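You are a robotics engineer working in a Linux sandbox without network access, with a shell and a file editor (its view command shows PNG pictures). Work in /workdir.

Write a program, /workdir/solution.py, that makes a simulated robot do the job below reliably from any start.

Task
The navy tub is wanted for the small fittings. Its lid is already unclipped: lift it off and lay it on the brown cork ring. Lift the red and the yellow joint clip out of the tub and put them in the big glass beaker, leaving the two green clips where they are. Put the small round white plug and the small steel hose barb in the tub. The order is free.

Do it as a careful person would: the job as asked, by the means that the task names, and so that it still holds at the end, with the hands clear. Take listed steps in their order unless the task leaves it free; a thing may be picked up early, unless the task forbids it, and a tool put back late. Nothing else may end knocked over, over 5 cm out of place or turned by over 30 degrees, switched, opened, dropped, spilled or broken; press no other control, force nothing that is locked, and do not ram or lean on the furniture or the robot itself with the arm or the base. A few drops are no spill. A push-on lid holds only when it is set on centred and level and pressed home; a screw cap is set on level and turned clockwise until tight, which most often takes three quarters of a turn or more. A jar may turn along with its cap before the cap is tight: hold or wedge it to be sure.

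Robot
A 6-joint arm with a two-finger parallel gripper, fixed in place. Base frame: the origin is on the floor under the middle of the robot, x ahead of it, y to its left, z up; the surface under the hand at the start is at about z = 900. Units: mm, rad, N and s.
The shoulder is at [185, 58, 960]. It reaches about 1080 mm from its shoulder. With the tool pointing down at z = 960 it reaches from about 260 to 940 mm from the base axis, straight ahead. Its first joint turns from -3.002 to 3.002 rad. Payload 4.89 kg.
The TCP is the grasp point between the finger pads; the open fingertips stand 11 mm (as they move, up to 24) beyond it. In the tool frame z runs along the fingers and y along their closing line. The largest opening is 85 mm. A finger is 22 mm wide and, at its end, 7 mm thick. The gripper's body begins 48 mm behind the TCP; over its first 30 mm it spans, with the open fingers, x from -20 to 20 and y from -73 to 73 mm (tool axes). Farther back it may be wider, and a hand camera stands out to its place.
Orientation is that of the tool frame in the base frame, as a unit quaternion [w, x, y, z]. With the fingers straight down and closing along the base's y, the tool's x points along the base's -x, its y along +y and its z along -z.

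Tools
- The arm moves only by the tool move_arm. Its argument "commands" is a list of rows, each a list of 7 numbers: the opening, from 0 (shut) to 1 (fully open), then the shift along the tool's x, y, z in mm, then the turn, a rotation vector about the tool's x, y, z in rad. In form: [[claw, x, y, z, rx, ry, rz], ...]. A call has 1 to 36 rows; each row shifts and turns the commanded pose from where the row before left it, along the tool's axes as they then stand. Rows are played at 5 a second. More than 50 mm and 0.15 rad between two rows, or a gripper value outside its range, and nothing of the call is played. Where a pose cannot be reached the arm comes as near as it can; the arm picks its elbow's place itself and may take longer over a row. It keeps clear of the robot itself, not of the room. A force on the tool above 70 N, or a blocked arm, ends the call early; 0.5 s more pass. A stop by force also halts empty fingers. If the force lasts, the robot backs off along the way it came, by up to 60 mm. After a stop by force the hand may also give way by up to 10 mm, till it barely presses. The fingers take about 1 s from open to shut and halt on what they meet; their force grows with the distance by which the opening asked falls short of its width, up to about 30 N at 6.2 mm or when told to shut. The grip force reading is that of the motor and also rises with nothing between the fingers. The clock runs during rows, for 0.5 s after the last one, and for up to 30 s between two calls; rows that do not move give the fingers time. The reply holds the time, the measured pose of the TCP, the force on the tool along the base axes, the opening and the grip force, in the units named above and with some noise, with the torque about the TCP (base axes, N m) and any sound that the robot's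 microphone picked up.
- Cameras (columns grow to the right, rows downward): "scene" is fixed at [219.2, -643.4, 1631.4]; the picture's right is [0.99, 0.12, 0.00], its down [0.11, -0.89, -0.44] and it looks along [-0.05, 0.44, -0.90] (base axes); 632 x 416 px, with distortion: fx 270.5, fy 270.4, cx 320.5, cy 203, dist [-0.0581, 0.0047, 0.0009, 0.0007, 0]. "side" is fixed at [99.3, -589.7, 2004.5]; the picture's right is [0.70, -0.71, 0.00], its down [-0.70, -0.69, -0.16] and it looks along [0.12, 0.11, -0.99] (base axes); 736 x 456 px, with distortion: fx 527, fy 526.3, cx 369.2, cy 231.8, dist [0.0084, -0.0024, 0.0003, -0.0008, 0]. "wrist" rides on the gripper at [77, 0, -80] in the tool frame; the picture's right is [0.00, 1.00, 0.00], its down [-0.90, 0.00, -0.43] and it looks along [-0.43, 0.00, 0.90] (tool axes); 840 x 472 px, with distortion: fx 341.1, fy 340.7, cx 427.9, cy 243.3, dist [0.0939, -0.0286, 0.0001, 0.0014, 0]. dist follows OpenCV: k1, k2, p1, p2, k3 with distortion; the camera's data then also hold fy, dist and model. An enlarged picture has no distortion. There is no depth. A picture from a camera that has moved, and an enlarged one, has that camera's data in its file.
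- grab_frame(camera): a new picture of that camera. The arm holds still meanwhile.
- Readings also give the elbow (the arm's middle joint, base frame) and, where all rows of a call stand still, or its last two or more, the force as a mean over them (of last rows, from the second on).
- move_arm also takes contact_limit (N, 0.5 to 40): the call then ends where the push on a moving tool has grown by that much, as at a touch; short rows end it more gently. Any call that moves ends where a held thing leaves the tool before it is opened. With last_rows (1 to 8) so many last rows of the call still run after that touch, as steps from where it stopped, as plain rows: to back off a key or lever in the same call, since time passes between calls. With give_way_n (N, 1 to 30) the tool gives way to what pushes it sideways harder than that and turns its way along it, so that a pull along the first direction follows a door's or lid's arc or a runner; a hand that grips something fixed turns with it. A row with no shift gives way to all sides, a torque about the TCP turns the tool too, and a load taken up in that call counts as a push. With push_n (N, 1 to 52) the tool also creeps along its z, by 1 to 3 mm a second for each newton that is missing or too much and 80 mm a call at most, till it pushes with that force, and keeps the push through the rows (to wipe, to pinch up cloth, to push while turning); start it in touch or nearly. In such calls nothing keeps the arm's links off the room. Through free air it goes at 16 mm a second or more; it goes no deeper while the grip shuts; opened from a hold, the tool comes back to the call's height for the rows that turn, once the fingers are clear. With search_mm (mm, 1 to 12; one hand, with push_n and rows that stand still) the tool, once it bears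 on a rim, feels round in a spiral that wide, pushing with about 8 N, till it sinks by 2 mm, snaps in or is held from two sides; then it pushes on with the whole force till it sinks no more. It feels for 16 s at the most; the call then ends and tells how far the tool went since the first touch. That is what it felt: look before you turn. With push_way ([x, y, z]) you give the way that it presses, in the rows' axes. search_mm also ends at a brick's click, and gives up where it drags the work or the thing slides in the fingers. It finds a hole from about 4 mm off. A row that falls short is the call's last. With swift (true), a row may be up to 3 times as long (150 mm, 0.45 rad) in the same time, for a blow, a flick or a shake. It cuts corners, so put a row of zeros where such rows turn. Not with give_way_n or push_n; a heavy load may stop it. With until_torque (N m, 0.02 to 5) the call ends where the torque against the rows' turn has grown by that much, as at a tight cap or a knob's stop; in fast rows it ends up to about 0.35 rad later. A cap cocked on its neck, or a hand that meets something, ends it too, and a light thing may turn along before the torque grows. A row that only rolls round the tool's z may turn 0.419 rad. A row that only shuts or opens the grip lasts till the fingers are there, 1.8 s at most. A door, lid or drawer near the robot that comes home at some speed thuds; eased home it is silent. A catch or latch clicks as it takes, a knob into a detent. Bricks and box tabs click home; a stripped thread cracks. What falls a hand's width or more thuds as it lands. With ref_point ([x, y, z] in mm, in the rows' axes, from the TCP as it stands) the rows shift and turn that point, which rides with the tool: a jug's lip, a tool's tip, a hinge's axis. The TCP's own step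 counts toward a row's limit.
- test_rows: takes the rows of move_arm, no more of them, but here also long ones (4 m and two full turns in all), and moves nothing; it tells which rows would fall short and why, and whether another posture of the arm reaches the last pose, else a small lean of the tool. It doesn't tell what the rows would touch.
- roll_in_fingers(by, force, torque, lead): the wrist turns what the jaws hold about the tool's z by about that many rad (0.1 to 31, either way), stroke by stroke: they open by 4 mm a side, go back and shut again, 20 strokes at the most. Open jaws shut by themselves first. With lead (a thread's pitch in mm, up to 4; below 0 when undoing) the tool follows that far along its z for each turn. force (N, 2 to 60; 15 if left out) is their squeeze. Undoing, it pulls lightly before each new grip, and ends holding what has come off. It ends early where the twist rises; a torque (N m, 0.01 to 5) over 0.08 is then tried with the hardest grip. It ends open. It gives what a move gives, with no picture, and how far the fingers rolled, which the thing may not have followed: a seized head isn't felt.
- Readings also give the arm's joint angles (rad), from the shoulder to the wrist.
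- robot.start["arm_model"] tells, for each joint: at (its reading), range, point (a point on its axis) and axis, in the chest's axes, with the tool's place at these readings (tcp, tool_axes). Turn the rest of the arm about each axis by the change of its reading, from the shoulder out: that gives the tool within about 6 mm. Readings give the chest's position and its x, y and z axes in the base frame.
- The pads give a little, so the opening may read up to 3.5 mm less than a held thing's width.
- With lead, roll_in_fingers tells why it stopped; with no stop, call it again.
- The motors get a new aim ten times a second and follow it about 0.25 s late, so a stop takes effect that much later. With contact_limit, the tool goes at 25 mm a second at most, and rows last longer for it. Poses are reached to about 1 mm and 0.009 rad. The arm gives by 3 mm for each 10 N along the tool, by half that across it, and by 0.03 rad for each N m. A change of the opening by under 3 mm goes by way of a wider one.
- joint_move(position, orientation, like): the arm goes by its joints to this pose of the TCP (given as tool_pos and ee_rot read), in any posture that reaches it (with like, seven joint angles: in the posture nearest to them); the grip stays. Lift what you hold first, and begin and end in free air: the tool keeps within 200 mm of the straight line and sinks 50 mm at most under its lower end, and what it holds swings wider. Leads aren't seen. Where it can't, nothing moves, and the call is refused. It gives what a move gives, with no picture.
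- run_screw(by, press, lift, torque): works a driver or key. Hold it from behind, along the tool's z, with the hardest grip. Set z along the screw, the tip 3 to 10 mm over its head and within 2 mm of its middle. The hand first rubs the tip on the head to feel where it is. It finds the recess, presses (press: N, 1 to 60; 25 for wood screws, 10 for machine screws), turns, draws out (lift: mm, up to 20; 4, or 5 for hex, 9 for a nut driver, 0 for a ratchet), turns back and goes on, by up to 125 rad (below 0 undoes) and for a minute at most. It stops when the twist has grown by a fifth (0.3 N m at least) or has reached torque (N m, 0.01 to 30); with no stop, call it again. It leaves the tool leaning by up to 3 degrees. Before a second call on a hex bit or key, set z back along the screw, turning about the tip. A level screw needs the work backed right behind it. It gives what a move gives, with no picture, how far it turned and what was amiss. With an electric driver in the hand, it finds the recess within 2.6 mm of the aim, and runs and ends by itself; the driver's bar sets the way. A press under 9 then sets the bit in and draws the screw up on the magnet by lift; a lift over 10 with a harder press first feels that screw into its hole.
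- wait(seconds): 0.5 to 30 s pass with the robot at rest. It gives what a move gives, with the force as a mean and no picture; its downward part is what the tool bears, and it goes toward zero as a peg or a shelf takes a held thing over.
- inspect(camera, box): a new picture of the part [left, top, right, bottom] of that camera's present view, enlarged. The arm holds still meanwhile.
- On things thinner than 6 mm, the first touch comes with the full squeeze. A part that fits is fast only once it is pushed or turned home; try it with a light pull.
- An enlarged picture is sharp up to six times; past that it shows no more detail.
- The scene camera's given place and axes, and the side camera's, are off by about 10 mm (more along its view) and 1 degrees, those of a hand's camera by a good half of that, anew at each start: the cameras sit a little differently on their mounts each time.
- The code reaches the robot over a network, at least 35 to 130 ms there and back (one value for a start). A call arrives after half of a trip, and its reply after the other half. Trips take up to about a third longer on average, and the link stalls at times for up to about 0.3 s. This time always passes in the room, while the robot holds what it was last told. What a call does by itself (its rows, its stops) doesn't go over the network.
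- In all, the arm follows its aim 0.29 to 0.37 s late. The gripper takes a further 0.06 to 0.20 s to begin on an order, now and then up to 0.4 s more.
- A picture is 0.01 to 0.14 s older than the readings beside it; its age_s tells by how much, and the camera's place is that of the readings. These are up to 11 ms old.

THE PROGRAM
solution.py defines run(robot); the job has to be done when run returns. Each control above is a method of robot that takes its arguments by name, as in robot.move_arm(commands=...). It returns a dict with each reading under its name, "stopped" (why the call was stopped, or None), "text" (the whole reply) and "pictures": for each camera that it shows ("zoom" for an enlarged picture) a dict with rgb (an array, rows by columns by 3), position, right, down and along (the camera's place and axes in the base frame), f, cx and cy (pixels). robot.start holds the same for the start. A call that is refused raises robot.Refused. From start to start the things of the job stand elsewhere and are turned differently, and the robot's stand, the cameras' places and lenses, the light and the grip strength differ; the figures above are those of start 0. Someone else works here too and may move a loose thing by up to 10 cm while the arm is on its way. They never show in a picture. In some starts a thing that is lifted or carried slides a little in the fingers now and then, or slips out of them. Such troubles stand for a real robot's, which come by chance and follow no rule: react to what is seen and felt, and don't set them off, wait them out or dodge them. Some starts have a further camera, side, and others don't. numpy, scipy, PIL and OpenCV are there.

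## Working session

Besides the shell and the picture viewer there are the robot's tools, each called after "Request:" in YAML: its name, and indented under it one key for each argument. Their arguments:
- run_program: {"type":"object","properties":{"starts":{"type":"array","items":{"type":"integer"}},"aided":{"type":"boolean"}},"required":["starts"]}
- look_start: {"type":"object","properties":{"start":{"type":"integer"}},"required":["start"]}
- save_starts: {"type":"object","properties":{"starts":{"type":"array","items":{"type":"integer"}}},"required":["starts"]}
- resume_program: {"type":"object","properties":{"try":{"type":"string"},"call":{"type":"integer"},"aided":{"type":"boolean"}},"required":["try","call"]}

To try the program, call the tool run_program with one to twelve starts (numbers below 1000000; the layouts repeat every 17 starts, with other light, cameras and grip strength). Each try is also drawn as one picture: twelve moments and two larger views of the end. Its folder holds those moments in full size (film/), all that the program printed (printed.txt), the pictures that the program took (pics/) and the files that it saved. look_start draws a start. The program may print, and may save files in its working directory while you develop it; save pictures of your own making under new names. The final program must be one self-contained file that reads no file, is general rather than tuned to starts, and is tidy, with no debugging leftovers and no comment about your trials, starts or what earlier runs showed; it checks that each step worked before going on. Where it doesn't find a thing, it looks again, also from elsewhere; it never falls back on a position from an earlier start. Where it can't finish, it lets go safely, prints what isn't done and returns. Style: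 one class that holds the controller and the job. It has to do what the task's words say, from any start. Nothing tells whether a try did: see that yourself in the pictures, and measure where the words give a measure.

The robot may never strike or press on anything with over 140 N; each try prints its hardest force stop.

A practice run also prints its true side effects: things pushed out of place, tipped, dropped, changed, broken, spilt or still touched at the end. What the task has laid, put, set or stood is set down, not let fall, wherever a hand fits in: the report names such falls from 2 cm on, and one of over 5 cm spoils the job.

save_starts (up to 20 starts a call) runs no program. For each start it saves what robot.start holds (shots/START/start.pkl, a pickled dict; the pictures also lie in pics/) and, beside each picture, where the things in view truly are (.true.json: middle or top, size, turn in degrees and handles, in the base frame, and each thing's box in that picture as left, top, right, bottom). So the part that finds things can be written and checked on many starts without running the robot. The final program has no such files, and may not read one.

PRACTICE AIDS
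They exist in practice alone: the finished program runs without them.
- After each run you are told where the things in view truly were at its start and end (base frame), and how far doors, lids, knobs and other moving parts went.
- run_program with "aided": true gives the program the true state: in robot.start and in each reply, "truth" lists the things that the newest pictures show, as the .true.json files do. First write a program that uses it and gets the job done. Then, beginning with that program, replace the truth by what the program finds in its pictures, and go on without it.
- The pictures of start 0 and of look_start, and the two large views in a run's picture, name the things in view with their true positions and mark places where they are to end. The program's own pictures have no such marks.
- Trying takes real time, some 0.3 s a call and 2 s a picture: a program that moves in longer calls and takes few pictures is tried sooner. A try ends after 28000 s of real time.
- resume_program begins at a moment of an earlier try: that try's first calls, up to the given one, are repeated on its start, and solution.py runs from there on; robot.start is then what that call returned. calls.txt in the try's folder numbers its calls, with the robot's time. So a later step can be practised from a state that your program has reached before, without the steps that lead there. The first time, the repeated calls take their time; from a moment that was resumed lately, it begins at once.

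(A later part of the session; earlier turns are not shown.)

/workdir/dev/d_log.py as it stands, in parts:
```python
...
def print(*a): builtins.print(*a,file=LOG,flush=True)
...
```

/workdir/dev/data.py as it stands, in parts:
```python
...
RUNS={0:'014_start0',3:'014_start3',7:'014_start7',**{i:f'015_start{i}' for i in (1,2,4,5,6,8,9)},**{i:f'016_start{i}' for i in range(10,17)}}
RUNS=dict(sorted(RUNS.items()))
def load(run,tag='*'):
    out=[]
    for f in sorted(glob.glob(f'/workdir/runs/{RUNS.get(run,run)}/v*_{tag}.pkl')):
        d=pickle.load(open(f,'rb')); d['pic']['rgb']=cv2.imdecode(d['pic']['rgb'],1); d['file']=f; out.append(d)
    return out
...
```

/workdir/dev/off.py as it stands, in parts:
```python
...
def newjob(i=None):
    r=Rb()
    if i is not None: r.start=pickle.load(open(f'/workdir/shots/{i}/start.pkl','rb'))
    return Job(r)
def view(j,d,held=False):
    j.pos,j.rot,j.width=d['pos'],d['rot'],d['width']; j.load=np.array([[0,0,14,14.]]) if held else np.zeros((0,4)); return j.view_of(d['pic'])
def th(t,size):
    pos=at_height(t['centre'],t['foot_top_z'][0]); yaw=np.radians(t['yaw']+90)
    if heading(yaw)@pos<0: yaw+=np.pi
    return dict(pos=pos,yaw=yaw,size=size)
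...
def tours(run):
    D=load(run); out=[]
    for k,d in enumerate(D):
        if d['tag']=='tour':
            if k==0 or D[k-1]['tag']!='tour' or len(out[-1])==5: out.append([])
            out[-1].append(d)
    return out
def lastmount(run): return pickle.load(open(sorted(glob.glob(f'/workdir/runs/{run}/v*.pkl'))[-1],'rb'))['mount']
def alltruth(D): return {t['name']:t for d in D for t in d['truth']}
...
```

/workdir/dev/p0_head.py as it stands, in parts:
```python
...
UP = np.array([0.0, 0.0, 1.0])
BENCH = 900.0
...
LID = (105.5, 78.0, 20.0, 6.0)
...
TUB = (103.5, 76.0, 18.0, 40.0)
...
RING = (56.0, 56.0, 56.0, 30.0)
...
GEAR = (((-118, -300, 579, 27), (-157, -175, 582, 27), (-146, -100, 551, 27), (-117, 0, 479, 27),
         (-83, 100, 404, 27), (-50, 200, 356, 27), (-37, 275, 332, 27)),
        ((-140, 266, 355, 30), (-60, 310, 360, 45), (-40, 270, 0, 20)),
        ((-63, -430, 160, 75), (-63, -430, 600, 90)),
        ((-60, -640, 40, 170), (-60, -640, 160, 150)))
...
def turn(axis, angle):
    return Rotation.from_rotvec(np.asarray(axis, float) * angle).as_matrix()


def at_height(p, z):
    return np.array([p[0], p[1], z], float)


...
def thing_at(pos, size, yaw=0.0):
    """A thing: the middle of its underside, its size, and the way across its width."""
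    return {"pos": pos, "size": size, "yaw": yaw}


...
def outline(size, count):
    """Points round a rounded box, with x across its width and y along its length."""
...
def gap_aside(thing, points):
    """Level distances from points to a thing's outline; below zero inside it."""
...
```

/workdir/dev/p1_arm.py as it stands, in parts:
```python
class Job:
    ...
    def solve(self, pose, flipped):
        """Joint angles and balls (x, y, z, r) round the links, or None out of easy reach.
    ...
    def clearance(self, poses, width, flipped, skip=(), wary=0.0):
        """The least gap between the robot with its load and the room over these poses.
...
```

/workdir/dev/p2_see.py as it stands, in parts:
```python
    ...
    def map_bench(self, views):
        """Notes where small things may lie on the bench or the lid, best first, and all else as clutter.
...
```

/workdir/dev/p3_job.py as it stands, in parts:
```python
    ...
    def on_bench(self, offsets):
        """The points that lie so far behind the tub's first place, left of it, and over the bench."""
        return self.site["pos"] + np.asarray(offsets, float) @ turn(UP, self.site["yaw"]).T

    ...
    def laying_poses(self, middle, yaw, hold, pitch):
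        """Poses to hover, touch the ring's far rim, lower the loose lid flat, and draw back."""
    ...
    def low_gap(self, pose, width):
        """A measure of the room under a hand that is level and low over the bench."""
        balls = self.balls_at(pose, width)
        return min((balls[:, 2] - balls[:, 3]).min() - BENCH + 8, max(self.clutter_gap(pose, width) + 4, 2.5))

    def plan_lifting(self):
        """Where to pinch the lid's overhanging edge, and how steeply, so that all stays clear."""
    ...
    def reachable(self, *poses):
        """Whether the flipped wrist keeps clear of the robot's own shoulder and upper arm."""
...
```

```bash
cd /workdir && cat dev/p2_see.py && cat dev/d_log.py dev/p9_tail.py dev/ev.sh dev/data.py && cat dev/off.py
```

```text
    # ------------------------------------------------------------------ pictures

    def view_of(self, picture, on_hand=True):
        """A view: the picture, its camera's corrected pose, and where the fingers hide the room."""
        rot = np.column_stack([picture["right"], picture["down"], picture["along"]])
        pos = np.array(picture["position"], float)
        rgb = cv2.GaussianBlur(picture["rgb"].astype(np.float32), (0, 0), 0.7)
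        view = {"rgb": rgb, "pos": pos, "rot": rot, "given": (pos, rot), "hand": (self.pos, self.rot),
                "centre": np.array([picture["cx"], picture["cy"]]), "dist": picture.get("dist", np.zeros(5)),
                "focal": np.array([picture["f"], picture.get("fy", picture["f"])])}
        hidden = np.zeros(rgb.shape[:2], np.uint8)
        if on_hand:
            view = self.remount(view, self.mount)
            balls = self.balls_at(view["hand"], self.width)
            depths = (balls[:, :3] - view["pos"]) @ view["rot"][:, 2]
            for pixel, radius, depth in zip(project(view, balls[:, :3]), balls[:, 3], depths):
                if depth > 25 and radius < 20:
                    size = int((radius + 4) * view["focal"][0] / depth)
                    cv2.circle(hidden, tuple(int(v) for v in pixel), size, 1, -1)
        view["blind"] = np.where(hidden, np.nan, 0).astype(np.float32)
        grey = rgb.mean(2)
        closed = cv2.morphologyEx(grey, cv2.MORPH_CLOSE, disc(5))
        view["dark lines"] = cv2.GaussianBlur(100 * (closed - grey) / (closed + 30), (0, 0), 1.0) + view["blind"]
        view["not blue"] = rgb[..., 0] - rgb[..., 2] + view["blind"]
        view["not navy"] = 100 * view["not blue"] / (rgb[..., 0] + rgb[..., 2] + 30)
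        view["not cork"] = 40 * np.log(rgb[..., 1:].mean(2) + 8) + view["blind"]
        return view

    def look(self, at=None):
        """A new view from the hand; with at, enlarged round that point."""
        view = self.view_of(self.robot.grab_frame(camera="wrist")["pictures"]["wrist"])
        if at is None:
            return view
        height, width = view["blind"].shape
        u, v = np.clip(np.nan_to_num(project(view, at)), (140, 80), (width - 141, height - 81)).astype(int).tolist()
        reply = self.robot.inspect(camera="wrist", box=[u - 140, v - 80, u + 140, v + 80])
        return self.view_of(reply["pictures"]["zoom"])

    @staticmethod
    def remount(view, mount):
        """The view with its camera off the given place by mount: a shift and a turn in the tool's axes."""
        axes, (pos, rot) = view["hand"][1], view["given"]
        return dict(view, pos=pos + axes @ mount[:3], rot=turn(axes @ mount[3:], 1.0) @ rot)

    @staticmethod
    def fit(trace, guess, spread, reaches, kernel=STEP):
        """Moves a model till its outline lies on edges in the pictures.

        trace(params) gives for each picture an image, a view, outline points and points just
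        outside them.  Returns the params, and the edge's strength at each outline point in sight.
        """
        def search(params, reach):
            steps = np.arange(-2 * reach - len(kernel) // 2, 2 * reach + len(kernel) // 2 + 1) / 2
            found = []
            for image, view, points, outer in trace(params):
                pixels = project(view, points)
                along = np.gradient(pixels, axis=0)
                normals = np.column_stack([along[:, 1], -along[:, 0]]) / (np.hypot(*along.T)[:, None] + 1e-9)
                normals *= np.sign(((project(view, outer) - pixels) * normals).sum(1))[:, None]
                profile = read_off(image, pixels[:, None] + normals[:, None] * steps[:, None])
                rise = np.lib.stride_tricks.sliding_window_view(profile, len(kernel), axis=1) @ kernel
                seen = np.isfinite(rise[:, 2 * reach])
                rise = np.nan_to_num(rise, nan=-1e3)
                offsets = rise.argmax(1) / 2 - reach
                found.append(np.column_stack([pixels + normals * offsets[:, None], normals, rise.max(1), seen]))
            return np.vstack(found)

        params, spread = np.array(guess, float), np.array(spread, float)
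        for reach in reaches:
            found = search(params, reach)
            use = (found[:, 5] > 0) & (found[:, 4] > 2)
            if use.sum() < 12:
                break
            edges = found[use]
            weights = np.minimum(edges[:, 4] / np.median(edges[:, 4]), 1.0)

            def misfit(p, scale=0.5 + reach * 0.15):
                pixels = np.vstack([project(view, points) for _, view, points, _ in trace(p)])[use]
                off = np.nan_to_num(((pixels - edges[:, :2]) * edges[:, 2:4]).sum(1)) / scale
                return np.concatenate([weights * np.sign(off) * np.sqrt(np.log1p(off ** 2)), (p - guess) / spread])

            params = optimize.least_squares(misfit, params, x_scale=spread, max_nfev=12).x
        found = search(params, 2)
        return params, found[found[:, 5] > 0, 4]

    def calibrate(self, views, things=()):
        """Finds how the camera sits on the hand, and returns the views corrected for it.

        The open fingers stay put in all the views, and the things stay put on the bench.
        """
        backdrop = np.max([view["rgb"].mean(2) for view in views], axis=0)
        place = np.mean([(view["given"][0] - view["hand"][0]) @ view["hand"][1] for view in views], axis=0)
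        axes = Rotation.from_matrix([view["hand"][1].T @ view["given"][1] for view in views]).mean().as_matrix()
        on_hand = dict(views[0], hand=(np.zeros(3), np.eye(3)), given=(place, axes))
        fingers = [(np.linspace(a, b, count) * (1, side, 1), np.multiply(out, (1, side, 1)))
                   for a, b, out, count in FINGER_EDGES for side in (1, -1)]

        def trace(params):
            mount, places = params[:6], params[6:].reshape(-1, 3)
            parts = [(backdrop, self.remount(on_hand, mount), points, points + out) for points, out in fingers]
            return parts + [part for thing, place in zip(things, places) for view in views
                            for part in self.contours(placed(thing, place), self.remount(view, mount))]

        guess = np.concatenate([self.mount * bool(things)] + [[*thing["pos"][:2], thing["yaw"]] for thing in things])
        params, strength = self.fit(trace, guess, [5.0] * 3 + [0.008] * 3 + [20, 20, 0.2] * len(things),
                                    (16, 8, 4, 2) if things else (45, 25, 10, 4, 2))
        if np.mean(strength > 6) < 0.6:
            raise Trouble("the camera does not show the fingers where they should be")
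        self.mount = params[:6]
        return [self.remount(view, self.mount) for view in views]

    # ------------------------------------------------------------------ finding the big things

    @staticmethod
    def contours(thing, view):
        """Where a view should show a big thing's edges: image, view, points, and points just outside."""
        size = thing["size"]
        if size == BEAKER:
            circles = [(outline((r, r, r, 0), count), thing["pos"] + UP * z) for r, z, count in BEAKER_LINES]
            return [(view["dark lines"], view, middle + circle, middle + circle * 1.1) for circle, middle in circles]
        points = outline(size, 100) @ turn(UP, thing["yaw"]).T + thing["pos"]
        normals = np.cross(np.roll(points, -1, axis=0) - np.roll(points, 1, axis=0), UP)
        far = ((view["pos"] - points) * normals).sum(1) < 0
        points[far, 2] += size[3]
        if size == TUB:  # its foot is lost in its reflection
            normals[~far] = np.nan
        if size == LID:  # its back edge is lost against the tub
            normals[(points - thing["pos"]) @ heading(thing["yaw"]) > LID[1] - 25] = np.nan
        image = view[{LID: "not blue", TUB: "not navy", RING: "not cork"}[size]]
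        return [(image, view, points, points + normals * 0.1)]

    def refine(self, views, thing):
        """The thing fitted to the edges in the views, with the share of its outline that shows."""
        def trace(place):
            return [part for view in views for part in self.contours(placed(thing, place), view)]

        scale = max(view["focal"][0] / np.linalg.norm(thing["pos"] - view["pos"]) for view in views)
        kernel, least = (LINE, 4) if thing["size"] == BEAKER else (STEP, 6)
        place, strength = self.fit(trace, [*thing["pos"][:2], thing["yaw"]], [20, 20, 0.2],
                                   [max(int(mm * scale), 2) for mm in (14, 7, 3, 1.5)], kernel)
        return dict(placed(thing, place), share=np.sum(strength > least) / max(len(strength), 40))

    @staticmethod
    def coloured(views, thing, colour):
        """The share of a band round the thing's top that shows its colour."""
        band = outline(np.subtract(thing["size"], 10), 40) @ turn(UP, thing["yaw"]).T
        band += thing["pos"] + UP * thing["size"][3]
        tint = np.concatenate([read_off(tinted(view, colour) + view["blind"], project(view, band)) for view in views])
        return np.sum(tint > 0.5) / max(np.isfinite(tint).sum(), 15)

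    def search_box(self, views, colour, thing, reach, avoid=None):
        """The thing shifted, and turned by up to 45 degrees, to where a patch of its colour fits it best."""
        size = thing["size"]
        grid, cells = plan_grid(thing["pos"] + UP * size[3], reach + 130, 5.0), plan_grid(np.zeros(3), 150, 5.0)
        plan = sum(np.nan_to_num(lay_flat(view, tinted(view, colour), grid) - 0.3) for view in views)
        if avoid is not None:
            plan[gap_aside(avoid, grid) < 0] = 0
        allowed, best = np.linalg.norm(grid[..., :2] - thing["pos"][:2], axis=2) <= reach, (-np.inf, thing)
        for yaw in thing["yaw"] + np.radians([0] if size[2] == size[0] else range(-45, 46, 5)):
            gap = gap_aside(thing_at(np.zeros(3), size, yaw), cells)
            inside = (gap < 0) & (gap > (-24 if size == RING else -np.inf))
            score = np.where(allowed, mean_under(plan, inside) - mean_under(plan, (gap > 4) & (gap < 24)), -np.inf)
            if score.max() > best[0]:
                best = (score.max(), thing_at(peak(grid, score) - UP * size[3], size, yaw))
        return best[1]

    def find_navy(self, views, thing, reach, avoid=None):
        """The lid or the tub round its former place, or None."""
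        found = self.refine(views, thing)
        for swing in (0, np.pi / 2):
            if found["share"] < 0.75:
                start = self.search_box(views, "navy", dict(thing, yaw=thing["yaw"] + swing), reach, avoid)
                found = max(found, self.refine(views, start), key=lambda fitted: fitted["share"])
        return found if found["share"] > 0.5 else None

    def find_ring(self, views, near, reach):
        """The cork ring within reach of a place, or None."""
        start = thing_at(at_height(near, BENCH), RING)
        fits = [self.refine(views, guess) for guess in (start, self.search_box(views, "cork", start, reach))]
        found = max(fits, key=lambda fitted: fitted["share"])
        return found if found["share"] > 0.35 and self.coloured(views, found, "cork") > 0.65 else None

    def find_beaker(self, views, near, reach):
        """The beaker within reach of a place, by the thin dark circles of its rim and foot, or None."""
        grid, radii, score = plan_grid(at_height(near, BENCH), reach + 60, 2.5), plan_radii(60, 2.5), 0
        for view in views:
            circles = 0
            for radius, height, _ in BEAKER_LINES:
                plan = lay_flat(view, np.clip(view["dark lines"] - 2, 0, 10), grid + UP * height)
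                off = abs(radii - radius)
                circles = circles + mean_under(plan, off < 2) - mean_under(plan, abs(off - 8) < 2)
            score = score + cv2.dilate(circles, np.ones((3, 3)))
        score[np.linalg.norm(grid[..., :2] - near[:2], axis=2) > reach] = -np.inf
        for name in {"lid", "tub", "ring"} & set(self.things):
            score[gap_aside(self.things[name], grid) < 25] = -np.inf
        found = self.refine(views, thing_at(peak(grid, score), BEAKER))
        return found if found["share"] > 0.5 else None

    # ------------------------------------------------------------------ finding the small things

    @staticmethod
    def find_clips(view, colour, grid, allowed):
        """The places of the clips of one colour that lie on the allowed part of a grid of 1 mm."""
        plan = (lay_flat(view, tinted(view, colour), grid + UP * CLIP[3] * 0.72) > 0.5) & allowed
        places = []
        for _ in range(2 if colour == "green clip" else 1):
            near = np.linalg.norm(grid - peak(grid, mean_under(plan, disc(20))), axis=2) < 26
            if (plan & near).sum() > 70:
                middle, _ = cv2.minEnclosingCircle(grid[plan & near][:, :2].astype(np.float32))
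                places.append(at_height(middle, grid[0, 0, 2]))
            plan &= ~near
        return places

    @staticmethod
    def find_fittings(view, grid, allowed):
        """The fittings on the allowed part of a grid of 0.5 mm, by name.

        However it lies, a fitting has an edge close by in every direction.  The plug is light and smooth.
        """
        clips = cv2.dilate(sum(tinted(view, colour) for colour in (*CLIPS, "green clip")), disc(7))
        levels = np.where(clips[..., None] > 0, np.nan, np.log(view["rgb"] + 30))
        grey, tint = (lay_flat(view, image, grid + UP * 14)
                      for image in (levels.mean(2), 2 * (levels[..., 2] - levels[..., 0])))
        slopes = np.nan_to_num([np.gradient(cv2.GaussianBlur(plan, (0, 0), blur), 0.5)
                                for plan, blur in ((grey, 0.8), (tint, 1.5))])
        cells, rims, beyond = plan_grid(np.zeros(3), 28, 0.5), [], []
        for angle in np.arange(12) * np.pi / 12:
            along, across = cells @ heading(angle), cells @ heading(angle + np.pi / 2)
            stretch = ((abs(along) < 0.3) & (abs(across) < 2.5))[48:-48, 48:-48]
            power = sum(mean_under(dx * np.cos(angle) + dy * np.sin(angle), stretch) ** 2
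                        - mean_under(dy * np.cos(angle) - dx * np.sin(angle), stretch) ** 2 / 2 for dy, dx in slopes)
            edge = power.clip(0) / (power.clip(0) + 0.035 ** 2)
            for side, (maps, middle) in product((1, -1), ((rims, 11.5), (beyond, 24))):
                ray = (abs(across) < 0.3) & (abs(along * side - middle) < 4)
                maps.append(cv2.dilate(edge, np.uint8(ray), borderValue=0))
        score = cv2.GaussianBlur(np.sort(rims, axis=0)[:5].mean(0) - 0.3 * np.median(beyond, axis=0), (0, 0), 2)
        score[~allowed] = 0
        found = {}
        for _ in FITTINGS:
            best, distance = score.max(), np.linalg.norm(grid - peak(grid, score), axis=2)
            place = np.average(grid.reshape(-1, 3), 0, ((score - best + 0.25).clip(0) * (distance < 12)).ravel())
            inner = np.linalg.norm(grid - place, axis=2) < 7
            glints, light = np.hypot(*slopes[0])[inner].mean(), np.mean(grey[inner] > np.log(90))
            if best + glints / 3 > LIKELY:
                name = "plug" if glints < 0.07 and light > 0.5 else "barb"
                found.setdefault(name, dict(thing_at(place, FITTING), score=best + glints / 3))
            score[distance < 28] = 0
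        return found

    def open_to(self, view, grid):
        """Where on a grid the view is near enough to see small things, and no big thing is in its way."""
        rays = view["pos"] - grid
        clear = np.linalg.norm(rays, axis=2) < 750
        for thing in (self.things[name] for name in ("lid", "tub", "ring")):
            for height in thing["pos"][2] + np.array([0, 0.5, 1]) * thing["size"][3]:
                crossing = grid + rays * ((height - grid[..., 2]) / rays[..., 2])[..., None]
                clear &= (gap_aside(thing, crossing) > 8) | (grid[..., 2] > BENCH + RING[3])
        return clear

    def map_bench(self, views):
        """Notes where small things may lie on the bench or the lid, best first, and all else as clutter.

        What lies there shows sharp edges from every side, which glare and reflections do not.
        """
        offsets = plan_grid(np.array([-280.0, -130.0, 10.0]), 460, 2.0)[:, 70:-70]
        grid, lid = self.on_bench(offsets), self.things["lid"]
        grid[gap_aside(lid, grid) < 0, 2] = lid["pos"][2] + LID[3] + 10
        maps = []
        for view in views:
            levels = np.log(view["rgb"] + 40)
            levels -= cv2.GaussianBlur(levels, (0, 0), 4)
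            slope = np.sqrt((cv2.Sobel(levels, -1, 1, 0) ** 2 + cv2.Sobel(levels, -1, 0, 1) ** 2).mean(2)) / 8
            images = (cv2.GaussianBlur(slope, (0, 0), 1.5), cv2.dilate(sum(tinted(view, c) for c in CLIPS), disc(3)))
            maps.append(np.where(self.open_to(view, grid), [lay_flat(view, image, grid) for image in images], np.nan))
        sightings = np.isfinite(maps).sum(0)[0]
        known = (sightings > 1) & (abs(gap_aside(lid, grid)) > 10) & (gap_aside(self.things["beaker"], grid) > 4)
        weakest = np.sqrt(np.sort(maps, axis=0)[:2, 0].prod(0))
        edges = np.where(known, np.clip((weakest - 0.007) / 0.014, 0, 1), 0).astype(np.float32)
        edges -= cv2.morphologyEx(cv2.dilate(edges, disc(1)), cv2.MORPH_OPEN, np.ones((45, 1))).clip(0, edges)
        if self.covered:
            self.clutter = grid[::3, ::3][cv2.erode(edges, disc(2))[::3, ::3] > 0.7][:, :2]
        radii = plan_radii(44, 2.0)
        crowding = cv2.dilate(mean_under(np.maximum(edges, 0.25 * ~known), disc(4)), np.uint8((radii > 32) & (radii < 40)))
        score = mean_under(edges, radii < 15) - crowding / 2 - mean_under(edges, (radii > 24) & (radii < 40))
        score += 2 * mean_under(known & (np.nansum(maps, axis=0)[1] > 0.6 * sightings), radii < 18)
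        score *= np.any([gap_aside(area, offsets) < 0 for area in FREE_BENCH], axis=0)
        self.things = {name: self.things[name] for name in BIG}
        for number in range(6):
            if score.max() > (0.15 if self.idle > 1 else 0.3):
                place = peak(grid, score)
                self.things[f"spot {number}"] = dict(thing_at(place - UP * 10, FITTING), score=score.max())
                score[np.linalg.norm(grid - place, axis=2) < 32] = 0


import pickle, traceback, builtins, sys
LOG=open('log.txt','w')
def print(*a): builtins.print(*a,file=LOG,flush=True)
np.set_printoptions(suppress=True,precision=1,linewidth=200,legacy='1.25')
FULL={'lid':'navy tub lid','tub':'navy clip tub','ring':'cork ring','beaker':'big beaker','plug':'white blanking plug','barb':'steel hose barb'}
class Spy:
    def __init__(s,r): s.r=r; s.start=r.start; s.Refused=r.Refused; s.n=0; s.T={}; s.clips=[]; s.upd(r.start)
    def upd(s,o):
        s.clips=[t for t in o.get('truth') or [] if t['name']=='joint clip'] or s.clips
        for t in o.get('truth') or []:
            p=s.T.get(t['name'])
            if p and t['name'] in FULL.values() and t['name']!='navy tub lid' and apart(p['centre'],t['centre'])>8 and not len(s.j.load): print('  (moved',t['name'],p['centre'],t['centre'],t['tilt'],')')
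            s.T[t['name']]=t
    def __getattr__(s,k):
        def f(**a):
            o=getattr(s.r,k)(**a); s.upd(o)
            if k in('grab_frame','inspect'):
                fr=[x.name for x in traceback.extract_stack() if x.name not in('f','look','look_down','find','<listcomp>','<dictcomp>')]; tag=fr[-1]+('Z' if k=='inspect' else '')
                p=list(o['pictures'].values())[0]; q=dict(p); q['rgb']=cv2.imencode('.png',p['rgb'])[1]; j=s.j
                pickle.dump(dict(pic=q,pos=j.pos,rot=j.rot,width=j.width,load=j.load,mount=j.mount,things=dict(j.things),site=j.site,truth=o.get('truth'),tag=tag),open(f'v{s.n:03d}_{tag}.pkl','wb')); s.n+=1
            return o
        return f
class Dev(Job):
    clock=0
    def read(self, reply):
        self.clock=reply['clock']; self.text=reply['text']; super().read(reply)
        fr=[x.name for x in traceback.extract_stack()][-5:-1]
        if reply.get('stopped'): print('  STOP t',self.clock,fr[:2],reply['stopped'][:110],np.round(reply['tool_pos']))
        if 'sound' in reply['text'] or 'heard' in reply['text']: print('  SOUND',self.clock,[l for l in reply['text'].split('\n') if 'sound' in l or 'heard' in l])
        if hasattr(self,'aim'): print('.',self.clock,*fr[:3],np.round(self.pos),'e',self.pos-self.aim[0],round(Rotation.from_matrix(self.rot.T@self.aim[1]).magnitude()*1000),'ask',round(self.opening),'w',reply['grip_width'],'F',reply['ft_force'])
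        return reply
    def err(self,name,t):
        if 'clip' in name: T=min(self.robot.clips,key=lambda c:apart(c['centre'],t['pos']),default=None)
        else: T=self.robot.T.get(FULL.get(name))
        return '' if T is None else f"ERR {apart(T['centre'],t['pos']):.1f} {(t['pos']-T['centre'])[:2]@turn(UP,self.site['yaw'] if self.site else 0)[:2,:2]}"
    def need(self,name,found):
        if found: print('  see',name,sys._getframe(1).f_code.co_name,np.round(found['pos']),round(found.get('share',0),2),self.err(name,found))
        return super().need(name,found)
    def find_ring(self,*a):
        r=super().find_ring(*a); print('  ring',sys._getframe(1).f_code.co_name,r and (round(r['share'],2),self.err('ring',r))); return r
    def find_fittings(self,*a):
        r=super().find_fittings(*a); print('  fittings',sys._getframe(1).f_code.co_name,{k:(round(float(v['score']),2),self.err(k,v)[:9]) for k,v in r.items()}); return r
    def map_bench(self,v):
        super().map_bench(v); print('  spots',[(np.round((t['pos']-self.site['pos'])@turn(UP,self.site['yaw']))[:2].astype(int).tolist(),round(float(t['score']),2),[k for k in FITTINGS if FULL[k] in self.robot.T and apart(self.robot.T[FULL[k]]['centre'],t['pos'])<15]) for n,t in self.things.items() if 'spot' in n])
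    def work(self,n):
        print('ROUND',n,'t',self.clock,sorted(self.done)); super().work(n)
    def plan_lifting(self):
        r=super().plan_lifting(); print('  lift plan',np.round(r[0],2).tolist(),round(np.degrees(r[1]))); return r
    def plan_grasp(self,name):
        r=super().plan_grasp(name); print('  grasp plan',name,self.err(name,self.things[name]),'swing',round(np.degrees(wrap(bearing(-r[0][1][:,0])-bearing(r[0][0]-self.shoulder)))),'lean',round(np.degrees(np.arccos(-r[0][1][2,2]))),r[1],round(self.clearance([r[0]],r[1],False,(name,)),1)); return r
    def plan_laying(self,hold,present):
        r=super().plan_laying(hold,present); print('  lay plan',np.round(r[0]['pos']-self.things['ring']['pos']),round(np.degrees(r[0]['yaw']-present))); return r
    def route(self,*a,**k):
        r=super().route(*a,**k)
        if r[1]<10: print('  route gap',round(r[1],1),'to',np.round(a[0][0]))
        return r
    def pick(self,name):
        r=super().pick(name); print('  picked',name,'t',self.clock,'w',self.width); return r


def run(robot):
    s=Spy(robot); j=s.j=Dev(s)
    try: j.do()
    except Exception as e:
        print(traceback.format_exc()[-900:]); builtins.print('CRASH',repr(e))
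    print('END t',j.clock,sorted(j.done)); builtins.print(len(j.done),'done')


def run(robot):
    Job(robot).do()
for d in "$@"; do echo "== $d $(grep END $d/log.txt | cut -c1-12) rounds $(grep -c ROUND $d/log.txt)"; grep -v '^\. ' $d/log.txt | grep -E 'STOP|SOUND|Trouble|Not done|left out|route gap|Error|\(moved|ERR ([7-9]|[0-9][0-9]+)\.' | grep -v 'fittings\|find_site\|Trouble: .*held thing\|set_down.*force on the tool changed\|lay_lid.*force on the tool changed' | sed 's/; the commanded pose[^[]*/ /; s/stopped in row [0-9]*: //; s/the force on the tool changed by as much as was asked/TOUCH/' | cut -c1-150; done
import pickle,glob,cv2,numpy as np,os
RUNS={0:'014_start0',3:'014_start3',7:'014_start7',**{i:f'015_start{i}' for i in (1,2,4,5,6,8,9)},**{i:f'016_start{i}' for i in range(10,17)}}
RUNS=dict(sorted(RUNS.items()))
def load(run,tag='*'):
    out=[]
    for f in sorted(glob.glob(f'/workdir/runs/{RUNS.get(run,run)}/v*_{tag}.pkl')):
        d=pickle.load(open(f,'rb')); d['pic']['rgb']=cv2.imdecode(d['pic']['rgb'],1); d['file']=f; out.append(d)
    return out
def truth(d,name):
    return [t for t in d['truth'] if name in t['name']]
def sheet(ims,cols,w,out='/workdir/dev/t.png',labels=None):
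    ims=[cv2.resize(i if i.ndim==3 else np.dstack([i]*3),(w,int(round(w*i.shape[0]/i.shape[1]))),interpolation=cv2.INTER_AREA if i.shape[1]>w else cv2.INTER_CUBIC) for i in [np.clip(i,0,255).astype(np.uint8) for i in ims]]
    h=max(i.shape[0] for i in ims); S=np.zeros((h*((len(ims)+cols-1)//cols),w*cols,3),np.uint8)
    for k,i in enumerate(ims):
        if labels: cv2.putText(i,str(labels[k]),(3,12),0,0.45,(0,255,0),1)
        S[k//cols*h:k//cols*h+i.shape[0],k%cols*w:k%cols*w+w]=i
    cv2.imwrite(out,S[...,::-1])
import sys,time; sys.path.insert(0,'/workdir/dev')
from data import *
exec(''.join(open(f'/workdir/dev/{n}.py').read() for n in ('p0_head','p1_arm','p2_see','p3_job')))
np.set_printoptions(suppress=True,precision=1,linewidth=200,legacy='1.25')
START=pickle.load(open('/workdir/shots/0/start.pkl','rb'))
class Rb: start=START
def newjob(i=None):
    r=Rb()
    if i is not None: r.start=pickle.load(open(f'/workdir/shots/{i}/start.pkl','rb'))
    return Job(r)
def view(j,d,held=False):
    j.pos,j.rot,j.width=d['pos'],d['rot'],d['width']; j.load=np.array([[0,0,14,14.]]) if held else np.zeros((0,4)); return j.view_of(d['pic'])
def th(t,size):
    pos=at_height(t['centre'],t['foot_top_z'][0]); yaw=np.radians(t['yaw']+90)
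    if heading(yaw)@pos<0: yaw+=np.pi
    return dict(pos=pos,yaw=yaw,size=size)
def calibrated(i):
    j=newjob(i if isinstance(i,int) else None); D=load(i,'survey'); V=[view(j,d) for d in D]; ok=j.calibrate(V); assert ok
    return j,D,[view(j,d) for d in D]
def tours(run):
    D=load(run); out=[]
    for k,d in enumerate(D):
        if d['tag']=='tour':
            if k==0 or D[k-1]['tag']!='tour' or len(out[-1])==5: out.append([])
            out[-1].append(d)
    return out
def lastmount(run): return pickle.load(open(sorted(glob.glob(f'/workdir/runs/{run}/v*.pkl'))[-1],'rb'))['mount']
def alltruth(D): return {t['name']:t for d in D for t in d['truth']}
def setup(run,D,mount=None):
    j=newjob(); j.mount=lastmount(run) if mount is None else mount; T=alltruth(D)
    for n,f,s in (('lid','navy tub lid',LID),('tub','navy clip tub',TUB),('ring','cork ring',RING),('beaker','big beaker',BEAKER)):
        if f in T: j.things[n]=th(T[f],s)
    j.site=D[-1]['site']
    return j,[view(j,d) for d in D]
```

```bash
cd /workdir && ls runs | tail -30; grep -v '^\. ' runs/020_start31/log.txt | head -40; ls runs/020_start31 | head -30
```

```text
015_start8
015_start9
016_start10
016_start11
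016_start12
016_start13
016_start14
016_start15
016_start16
016_start9
017_start17
017_start26
018_start17
018_start18
018_start19
018_start20
018_start21
018_start22
018_start23
018_start24
019_start25
019_start30
020_start23
020_start27
020_start28
020_start29
020_start30
020_start31
020_start32
020_start33
ROUND 0 t 0.0 []
  see lid find_site [860. -15. 940.] 0 ERR 1.0 [ 1.  -0.2]
  see lid take_stock [859. -15. 940.] 0.97 ERR 0.5 [0.3 0.4]
  ring take_stock (0.95, 'ERR 1.7 [-1.6  0.7]')
  see ring take_stock [ 711. -182.  900.] 0.95 ERR 1.7 [-1.6  0.7]
  see beaker take_stock [ 402. -263.  900.] 0.99 ERR 1.1 [ 1.  -0.4]
  spots [([-324, 126], 0.99, ['barb']), ([-356, -298], 0.91, ['plug']), ([-206, 144], 0.45, []), ([10, 64], 0.31, []), ([-272, 248], 0.3, [])]
  lift plan [0.0, -0.0, 1.0] 23
  ring lift_lid None
  see lid lift_lid [858. -14. 940.] 1.0 ERR 1.3 [-0.7  1.1]
  lay plan [ 0.  0. 30.] 60
  route gap -1000.0 to [ 671. -253. 1026.]
Trouble: there is no free way.
ROUND 1 t 53.8 []
  see lid take_stock [859. -24. 940.] 1.0 ERR 1.4 [1.4 0.4]
  ring take_stock (0.93, 'ERR 1.6 [-1.4  0.6]')
  see ring take_stock [ 712. -182.  900.] 0.93 ERR 1.6 [-1.4  0.6]
  see beaker take_stock [ 402. -263.  900.] 0.98 ERR 1.0 [ 0.9 -0.4]
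  spots [([-322, 126], 0.98, ['barb']), ([-356, -298], 0.92, ['plug']), ([-220, 144], 0.4, []), ([8, 118], 0.32, [])]
  lift plan [0.0, -0.0, 1.0] 23
  ring lift_lid None
  see lid lift_lid [858. -23. 940.] 0.96 ERR 1.0 [0. 1.]
  lay plan [ 0.  0. 30.] 65
  route gap -1000.0 to [ 674. -255. 1026.]
Trouble: there is no free way.
ROUND 2 t 112.4 []
  see lid take_stock [858. -24. 940.] 1.0 ERR 1.5 [1.4 0.5]
  ring take_stock (0.91, 'ERR 1.8 [-1.8  0.1]')
  see ring take_stock [ 711. -183.  900.] 0.91 ERR 1.8 [-1.8  0.1]
  see beaker take_stock [ 402. -263.  900.] 0.98 ERR 0.8 [ 0.7 -0.3]
  spots [([-322, 126], 0.97, ['barb']), ([-360, -298], 0.83, ['plug']), ([-210, 146], 0.36, []), ([-272, 248], 0.28, []), ([26, -158], 0.23, [])]
  lift plan [0.0, -0.0, 1.0] 23
  ring lift_lid None
  see lid lift_lid [857. -23. 940.] 0.96 ERR 1.5 [0.  1.5]
  lay plan [ 0.  0. 30.] 65
  route gap -1000.0 to [ 673. -255. 1026.]
Trouble: there is no free way.
ROUND 3 t 170.6 []
  see lid take_stock [857. -25. 940.] 1.0 ERR 0.7 [0.2 0.7]
  ring take_stock (0.94, 'ERR 1.5 [-1.4  0.6]')
calls.txt
film
film.png
log.txt
pics
printed.txt
solution.py
v000_tour.pkl
v001_tour.pkl
v002_tour.pkl
v003_tour.pkl
v004_tour.pkl
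v005_lift_lid.pkl
v006_tour.pkl
v007_tour.pkl
v008_tour.pkl
v009_tour.pkl
v010_tour.pkl
v011_lift_lid.pkl
v012_tour.pkl
v013_tour.pkl
v014_tour.pkl
v015_tour.pkl
v016_tour.pkl
v017_lift_lid.pkl
v018_tour.pkl
v019_tour.pkl
v020_tour.pkl
v021_tour.pkl
v022_tour.pkl
```

```bash
cd /workdir && grep -v '^\. ' runs/020_start23/log.txt | head -50
```

```text
ROUND 0 t 0.0 []
  see lid find_site [ 585. -625.  940.] 0 ERR 13.8 [-12.   -6.8]
  see lid take_stock [ 595. -620.  940.] 1.0 ERR 2.5 [ 0.1 -2.5]
  ring take_stock (0.76, 'ERR 1.5 [ 1.1 -1. ]')
  see ring take_stock [ 504. -516.  900.] 0.76 ERR 1.5 [ 1.1 -1. ]
  see beaker take_stock [ 286. -517.  900.] 0.91 ERR 1.9 [-1.9 -0.1]
  spots [([-386, 112], 0.96, ['barb']), ([-336, -30], 0.72, ['plug']), ([-212, 126], 0.32, [])]
  lift plan [-72.0, 0.0, 1.0] 36
  ring lift_lid (0.48, 'ERR 3.3 [-0.6  3.2]')
  see lid lift_lid [ 598. -617.  940.] 0.88 ERR 1.7 [0.1 1.7]
Trouble: there is no room for the lid on the ring.
ROUND 1 t 54.1 []
  see lid take_stock [ 598. -617.  940.] 0.99 ERR 1.5 [ 1.2 -0.8]
  ring take_stock (0.72, 'ERR 2.4 [ 1.7 -1.7]')
  see ring take_stock [ 504. -516.  900.] 0.72 ERR 2.4 [ 1.7 -1.7]
  see beaker take_stock [ 285. -517.  900.] 0.89 ERR 1.9 [-1.9 -0.2]
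  spots [([-386, 112], 0.98, ['barb']), ([-334, -32], 0.66, ['plug']), ([-272, 250], 0.32, [])]
  lift plan [72.0, -0.42, 1.0] 23
  ring lift_lid (0.72, 'ERR 6.4 [-0.5  6.4]')
  see lid lift_lid [ 599. -615.  940.] 1.0 ERR 1.5 [0.3 1.4]
  lay plan [-8. -0. 30.] 0
  ring lay_lid (0.47, 'ERR 5.6 [-1.2  5.5]')
ROUND 2 t 111.0 []
  see lid check_lid [ 490. -514.  930.] 0.98 ERR 6.3 [-6.3 -0.8]
  see beaker take_stock [ 286. -517.  900.] 0.85 ERR 1.9 [-1.9  0.2]
  spots [([-384, 112], 0.9, ['barb']), ([-336, -28], 0.78, ['plug']), ([-210, 152], 0.32, []), ([-200, -498], 0.3, []), ([-270, 250], 0.24, [])]
  see tub look_in_tub [ 612. -630.  900.] 1.0 ERR 1.5 [-1.4 -0.6]
  fittings look_in_tub {}
  grasp plan red clip ERR 2.4 [ 0.3 -2.4] swing 0 lean 20 55.0 5.3
  picked red clip t 149.4 w 32.8
  see beaker put_in_beaker [ 287. -515.  900.] 0.97 ERR 2.6 [-2.   1.6]
  see beaker put_in_beaker [ 287. -515.  900.] 0.85 ERR 2.5 [-1.8  1.7]
  see tub look_in_tub [ 611. -630.  900.] 0.98 ERR 1.8 [-1.6 -0.7]
  fittings look_in_tub {}
  grasp plan yellow clip ERR 2.7 [-2.  -1.8] swing 0 lean 10 55.0 14.9
Trouble: the yellow clip is not in the fingers.
  see tub look_in_tub [ 612. -630.  900.] 1.0 ERR 1.7 [-1.6 -0.5]
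  fittings look_in_tub {}
  fittings identify {'barb': (0.97, 'ERR 0.3 [')}
  grasp plan barb ERR 0.3 [-0.3  0. ] swing 0 lean 0 50.0 81.9
  STOP t 198.6 ['pick', 'pick'] stopped in row 8: the held thing left the tool; the commanded pose is now the measured one [ 416. -284.  988.]
Trouble: stopped in row 8: the held thing left the tool; the commanded pose is now the measured one.
  fittings identify {'plug': (0.82, 'ERR 1.0 [')}
  grasp plan plug ERR 1.0 [-0.8 -0.6] swing -15 lean 0 50.0 12.4
  picked plug t 213.7 w 26.6
  see tub put_in_tub [ 613. -632.  900.] 1.0 ERR 0.8 [ 0.2 -0.8]
  STOP t 223.2 ['put_in_tub', 'set_down'] stopped in row 17: the force on the tool changed by as much as was asked; the commanded pose now lies on the r [ 595. -602.  932.]
  see tub look_in_tub [ 612. -630.  900.] 1.0 ERR 1.5 [-1.4 -0.7]
  fittings look_in_tub {'plug': (0.85, 'ERR 0.7 [')}
ROUND 3 t 228.7 ['lid', 'plug', 'red clip']
```

```bash
cd /workdir && cat > dev/u1.py <<'EOF'
from off import *
import sys
run=sys.argv[1]
D=load(run,'lift_lid'); d=D[0]
j=newjob(); j.things=dict(d['things']); j.site=d['site']; 
balls = np.vstack([np.linspace(a, b, 6) for chain in GEAR for a, b in zip(chain, chain[1:])])
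j.gear = np.column_stack([j.on_bench(balls[:, :3]), balls[:, 3]])
print({k:(np.round(v['pos']),round(np.degrees(v['yaw']))) for k,v in j.things.items()})
T=tours(run)[0]; j.mount=lastmount(run); V=[view(j,x) for x in T]; j.map_bench(V); j.things=dict(d['things'])
print(len(j.clutter))
hold,pitch=j.plan_lifting(); print(hold,pitch)
lid=j.things.pop('lid'); ring=j.things['ring']
others = {name: outline(thing["size"], 60) @ turn(UP, thing["yaw"]).T + thing["pos"] for name, thing in j.things.items() if name != "ring"}
for swing in np.radians(range(-75,76,5)):
    yaw=lid['yaw']+swing
    l = thing_at(at_height(ring["pos"], BENCH + RING[3]), LID, yaw)
    gaps = {name: round(gap_aside(l, points).min()) for name, points in others.items()}
    poses = j.laying_poses(l["pos"], yaw, hold, np.radians(29))
    s=j.solve(poses[0],True)
    print(round(np.degrees(swing)),{k:v for k,v in gaps.items() if v<30},round(j.clearance(poses[:2] + poses[6:], 24, True, ("ring",))),round(j.low_gap(poses[6], 24)),j.reachable(poses[0],poses[6]), s and np.round(s[0],2).tolist())
EOF
cd dev && python u1.py 020_start31
```

```text
{'lid': (array([859., -15., 940.]), 0), 'tub': (array([880., -15., 900.]), 0), 'ring': (array([ 711., -182.,  900.]), 0), 'beaker': (array([ 402., -263.,  900.]), 0), 'spot 0': (array([556., 111., 900.]), 0), 'spot 1': (array([ 524., -313.,  900.]), 0), 'spot 2': (array([674., 129., 900.]), 0), 'spot 3': (array([890.,  49., 946.]), 0), 'spot 4': (array([608., 233., 900.]), 0)}
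324
(0, -0.0, 1) 0.4014257279586958
-75 {'tub': 6} 45 20 True [-0.02, 0.61, 0.0, 1.56, -0.13, -2.77, -0.87]
-70 {'tub': 10} 58 20 True [-0.04, 0.56, 0.0, 1.66, 0.06, -2.69, -1.03]
-65 {'tub': 12} 55 20 True [-0.06, 0.51, 0.0, 1.75, 0.2, -2.59, -1.15]
-60 {'tub': 14} 55 20 True [-0.09, 0.46, 0.0, 1.83, 0.3, -2.49, -1.24]
-55 {'tub': 15} 59 20 True [-0.12, 0.41, 0.0, 1.91, 0.39, -2.37, -1.31]
-50 {'tub': 14} 70 20 True [-0.17, 0.36, 0.0, 1.98, 0.45, -2.25, -1.37]
-45 {'tub': 13} 72 20 True [-0.22, 0.32, 0.0, 2.04, 0.5, -2.12, -1.42]
-40 {'tub': 11} 49 20 True [-0.28, 0.28, 0.0, 2.1, 0.54, -1.97, -1.46]
-35 {'tub': 8} 29 20 True [-0.35, 0.24, 0.0, 2.15, 0.57, -1.82, -1.51]
-30 {'tub': 4} 14 20 True [-0.43, 0.21, 0.0, 2.19, 0.59, -1.66, -1.55]
-25 {'tub': 0} 5 20 True [-0.51, 0.19, 0.0, 2.22, 0.6, -1.5, -1.59]
-20 {'tub': -3} 1 20 True [-0.59, 0.18, 0.0, 2.24, 0.59, -1.34, -1.63]
-15 {'tub': -1} 1 20 True [-0.66, 0.18, 0.0, 2.24, 0.58, -1.18, -1.67]
-10 {'tub': 2} 0 20 True [-0.74, 0.18, 0.0, 2.23, 0.56, -1.03, -1.72]
-5 {'tub': 8} -10 20 True [-0.8, 0.2, 0.0, 2.21, 0.52, -0.88, -1.78]
0 {'tub': 15} -25 20 True [-0.86, 0.22, 0.0, 2.18, 0.47, -0.75, -1.84]
5 {'tub': 22} -39 20 True [-0.9, 0.25, 0.0, 2.14, 0.39, -0.62, -1.92]
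10 {'tub': 28} -41 20 True [-0.94, 0.29, 0.0, 2.09, 0.29, -0.51, -2.03]
15 {} -41 20 True [-0.97, 0.33, 0.0, 2.03, 0.15, -0.42, -2.17]
20 {} -41 20 True [-0.98, 0.37, 0.0, 1.96, -0.05, -0.34, -2.36]
25 {} -1000 20 False None
30 {} -1000 20 False None
35 {} -1000 20 False None
40 {} -1000 20 False None
45 {} -1000 20 False [-0.99, 0.63, 0.0, 1.54, 4.62, -0.32, 2.44]
50 {} -1000 20 False [-0.98, 0.68, 0.0, 1.44, 4.43, -0.37, 2.27]
55 {} -1000 20 False [-0.96, 0.74, 0.0, 1.33, 4.27, -0.43, 2.15]
60 {} 35 20 True [-0.95, 0.8, 0.0, 1.22, 4.14, -0.49, 2.06]
65 {'tub': 26} 37 20 True [-0.93, 0.87, 0.0, 1.1, 4.02, -0.55, 1.99]
70 {'tub': 19} 42 20 True [-0.91, 0.93, 0.0, 0.97, 3.91, -0.61, 1.94]
75 {'tub': 12} 26 20 True [-0.89, 1.01, 0.0, 0.83, 3.81, -0.67, 1.89]
```

View /workdir/runs/020_start31/film.png

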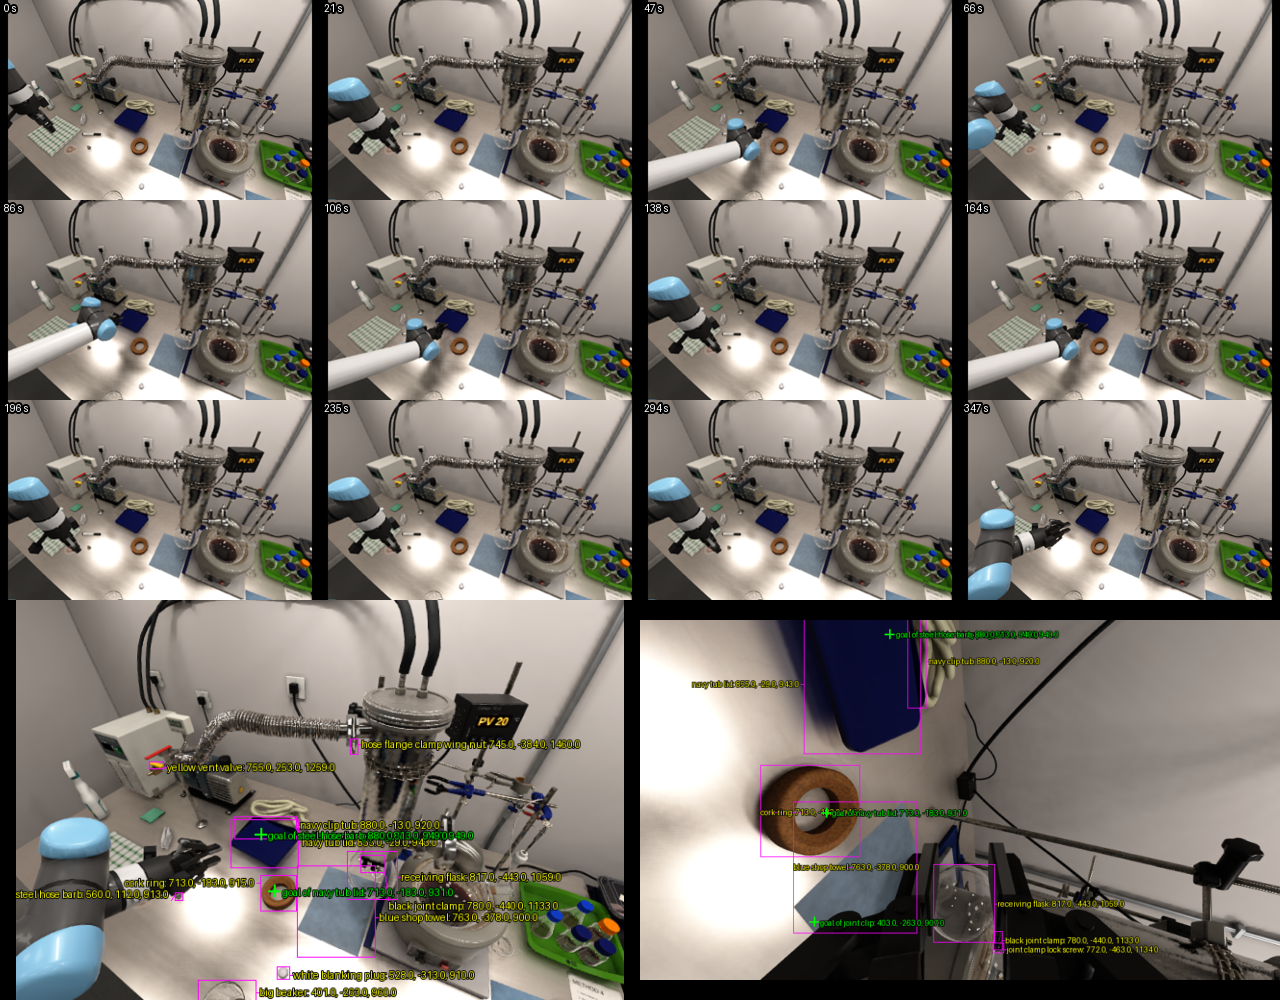

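```bash
cd /workdir/dev && cat > u2.py <<'EOF'
from off import *
import json
L=[]
for i,run in RUNS.items():
    D=load(run)[:8]; T=alltruth(D[:5])
    tub=th(T['navy clip tub'],TUB); R=turn(UP,tub['yaw'])
    j=newjob(i)
    rel=lambda n:np.round((np.array(T[n]['centre'])-tub['pos'])@R)[:2].tolist() if n in T else None
    row=dict(i=i,tub=tub['pos'],yaw=tub['yaw'],shoulder=j.shoulder,**{k:rel(n) for k,n in (('lid','navy tub lid'),('ring','cork ring'),('beaker','big beaker'),('plug','white blanking plug'),('barb','steel hose barb'))})
    L.append(row)
    print(i,np.round(tub['pos'][:2]),round(np.degrees(tub['yaw'])),'sh',np.round((j.shoulder-tub['pos'])@R),[row[k] for k in('lid','ring','beaker','plug','barb')])
pickle.dump(L,open('layouts.pkl','wb'))
EOF
python u2.py
```

```text
0 [ 613. -631.] -42 sh [-833.   99.   60.] [[-180.0, 40.0], [-180.0, 40.0], [-428.0, -412.0], [-490.0, -236.0], [-407.0, -87.0]]
1 [ 578. -596.] -42 sh [-784.   96.   60.] [[-202.0, 54.0], [-205.0, 55.0], [-380.0, -244.0], [-390.0, 124.0], [-354.0, -67.0]]
2 [830. -13.] 3 sh [-768.   53.   60.] [[-264.0, -23.0], [-268.0, -22.0], [-470.0, -165.0], [-470.0, 21.0], [-506.0, -65.0]]
3 [ 578. -667.] -42 sh [-831.  149.   60.] [[-192.0, -147.0], [-199.0, -145.0], [-421.0, -205.0], [-516.0, 40.0], [-323.0, 87.0]]
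4 [ 613. -631.] -42 sh [-833.   99.   60.] [[-228.0, -29.0], [-230.0, -29.0], [-452.0, -213.0], [-448.0, -4.0], [-513.0, 92.0]]
5 [ 613. -631.] -42 sh [-833.   99.   60.] [[-302.0, -62.0], [-305.0, -60.0], [-343.0, -330.0], [-536.0, 86.0], [-398.0, 157.0]]
6 [ 613. -631.] -42 sh [-833.   99.   60.] [[-166.0, 14.0], [-159.0, 14.0], [-318.0, -134.0], [-335.0, -19.0], [-378.0, 127.0]]
7 [ 613. -631.] -42 sh [-833.   99.   60.] [[-358.0, -56.0], [-358.0, -56.0], [-479.0, -386.0], [-355.0, 83.0], [-310.0, 91.0]]
8 [830. -13.] 3 sh [-768.   53.   60.] [[-223.0, -164.0], [-224.0, -162.0], [-450.0, -263.0], [-322.0, -63.0], [-496.0, -21.0]]
9 [ 648. -667.] -42 sh [-883.  102.   60.] [[-393.0, 91.0], [-395.0, 91.0], [-336.0, -386.0], [-508.0, -172.0], [-541.0, -55.0]]
10 [880.  37.] 3 sh [-821.    6.   60.] [[-213.0, -59.0], [-215.0, -59.0], [-515.0, -236.0], [-523.0, -29.0], [-433.0, 5.0]]
11 [880. -63.] 3 sh [-816.  106.   60.] [[-196.0, -142.0], [-197.0, -141.0], [-356.0, -317.0], [-407.0, -186.0], [-535.0, 127.0]]
12 [880. -13.] 3 sh [-818.   56.   60.] [[-300.0, -53.0], [-302.0, -52.0], [-486.0, -115.0], [-474.0, 57.0], [-516.0, 127.0]]
13 [ 578. -596.] -42 sh [-784.   96.   60.] [[-241.0, -21.0], [-243.0, -22.0], [-389.0, -294.0], [-406.0, 89.0], [-297.0, 118.0]]
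14 [880. -13.] 3 sh [-818.   56.   60.] [[-174.0, -162.0], [-176.0, -161.0], [-491.0, -225.0], [-367.0, -281.0], [-313.0, 142.0]]
15 [ 578. -667.] -42 sh [-831.  149.   60.] [[-168.0, -8.0], [-170.0, -7.0], [-337.0, -406.0], [-341.0, -47.0], [-401.0, 139.0]]
16 [ 578. -596.] -42 sh [-784.   96.   60.] [[-229.0, -18.0], [-238.0, -17.0], [-347.0, -397.0], [-337.0, 65.0], [-452.0, 138.0]]
```

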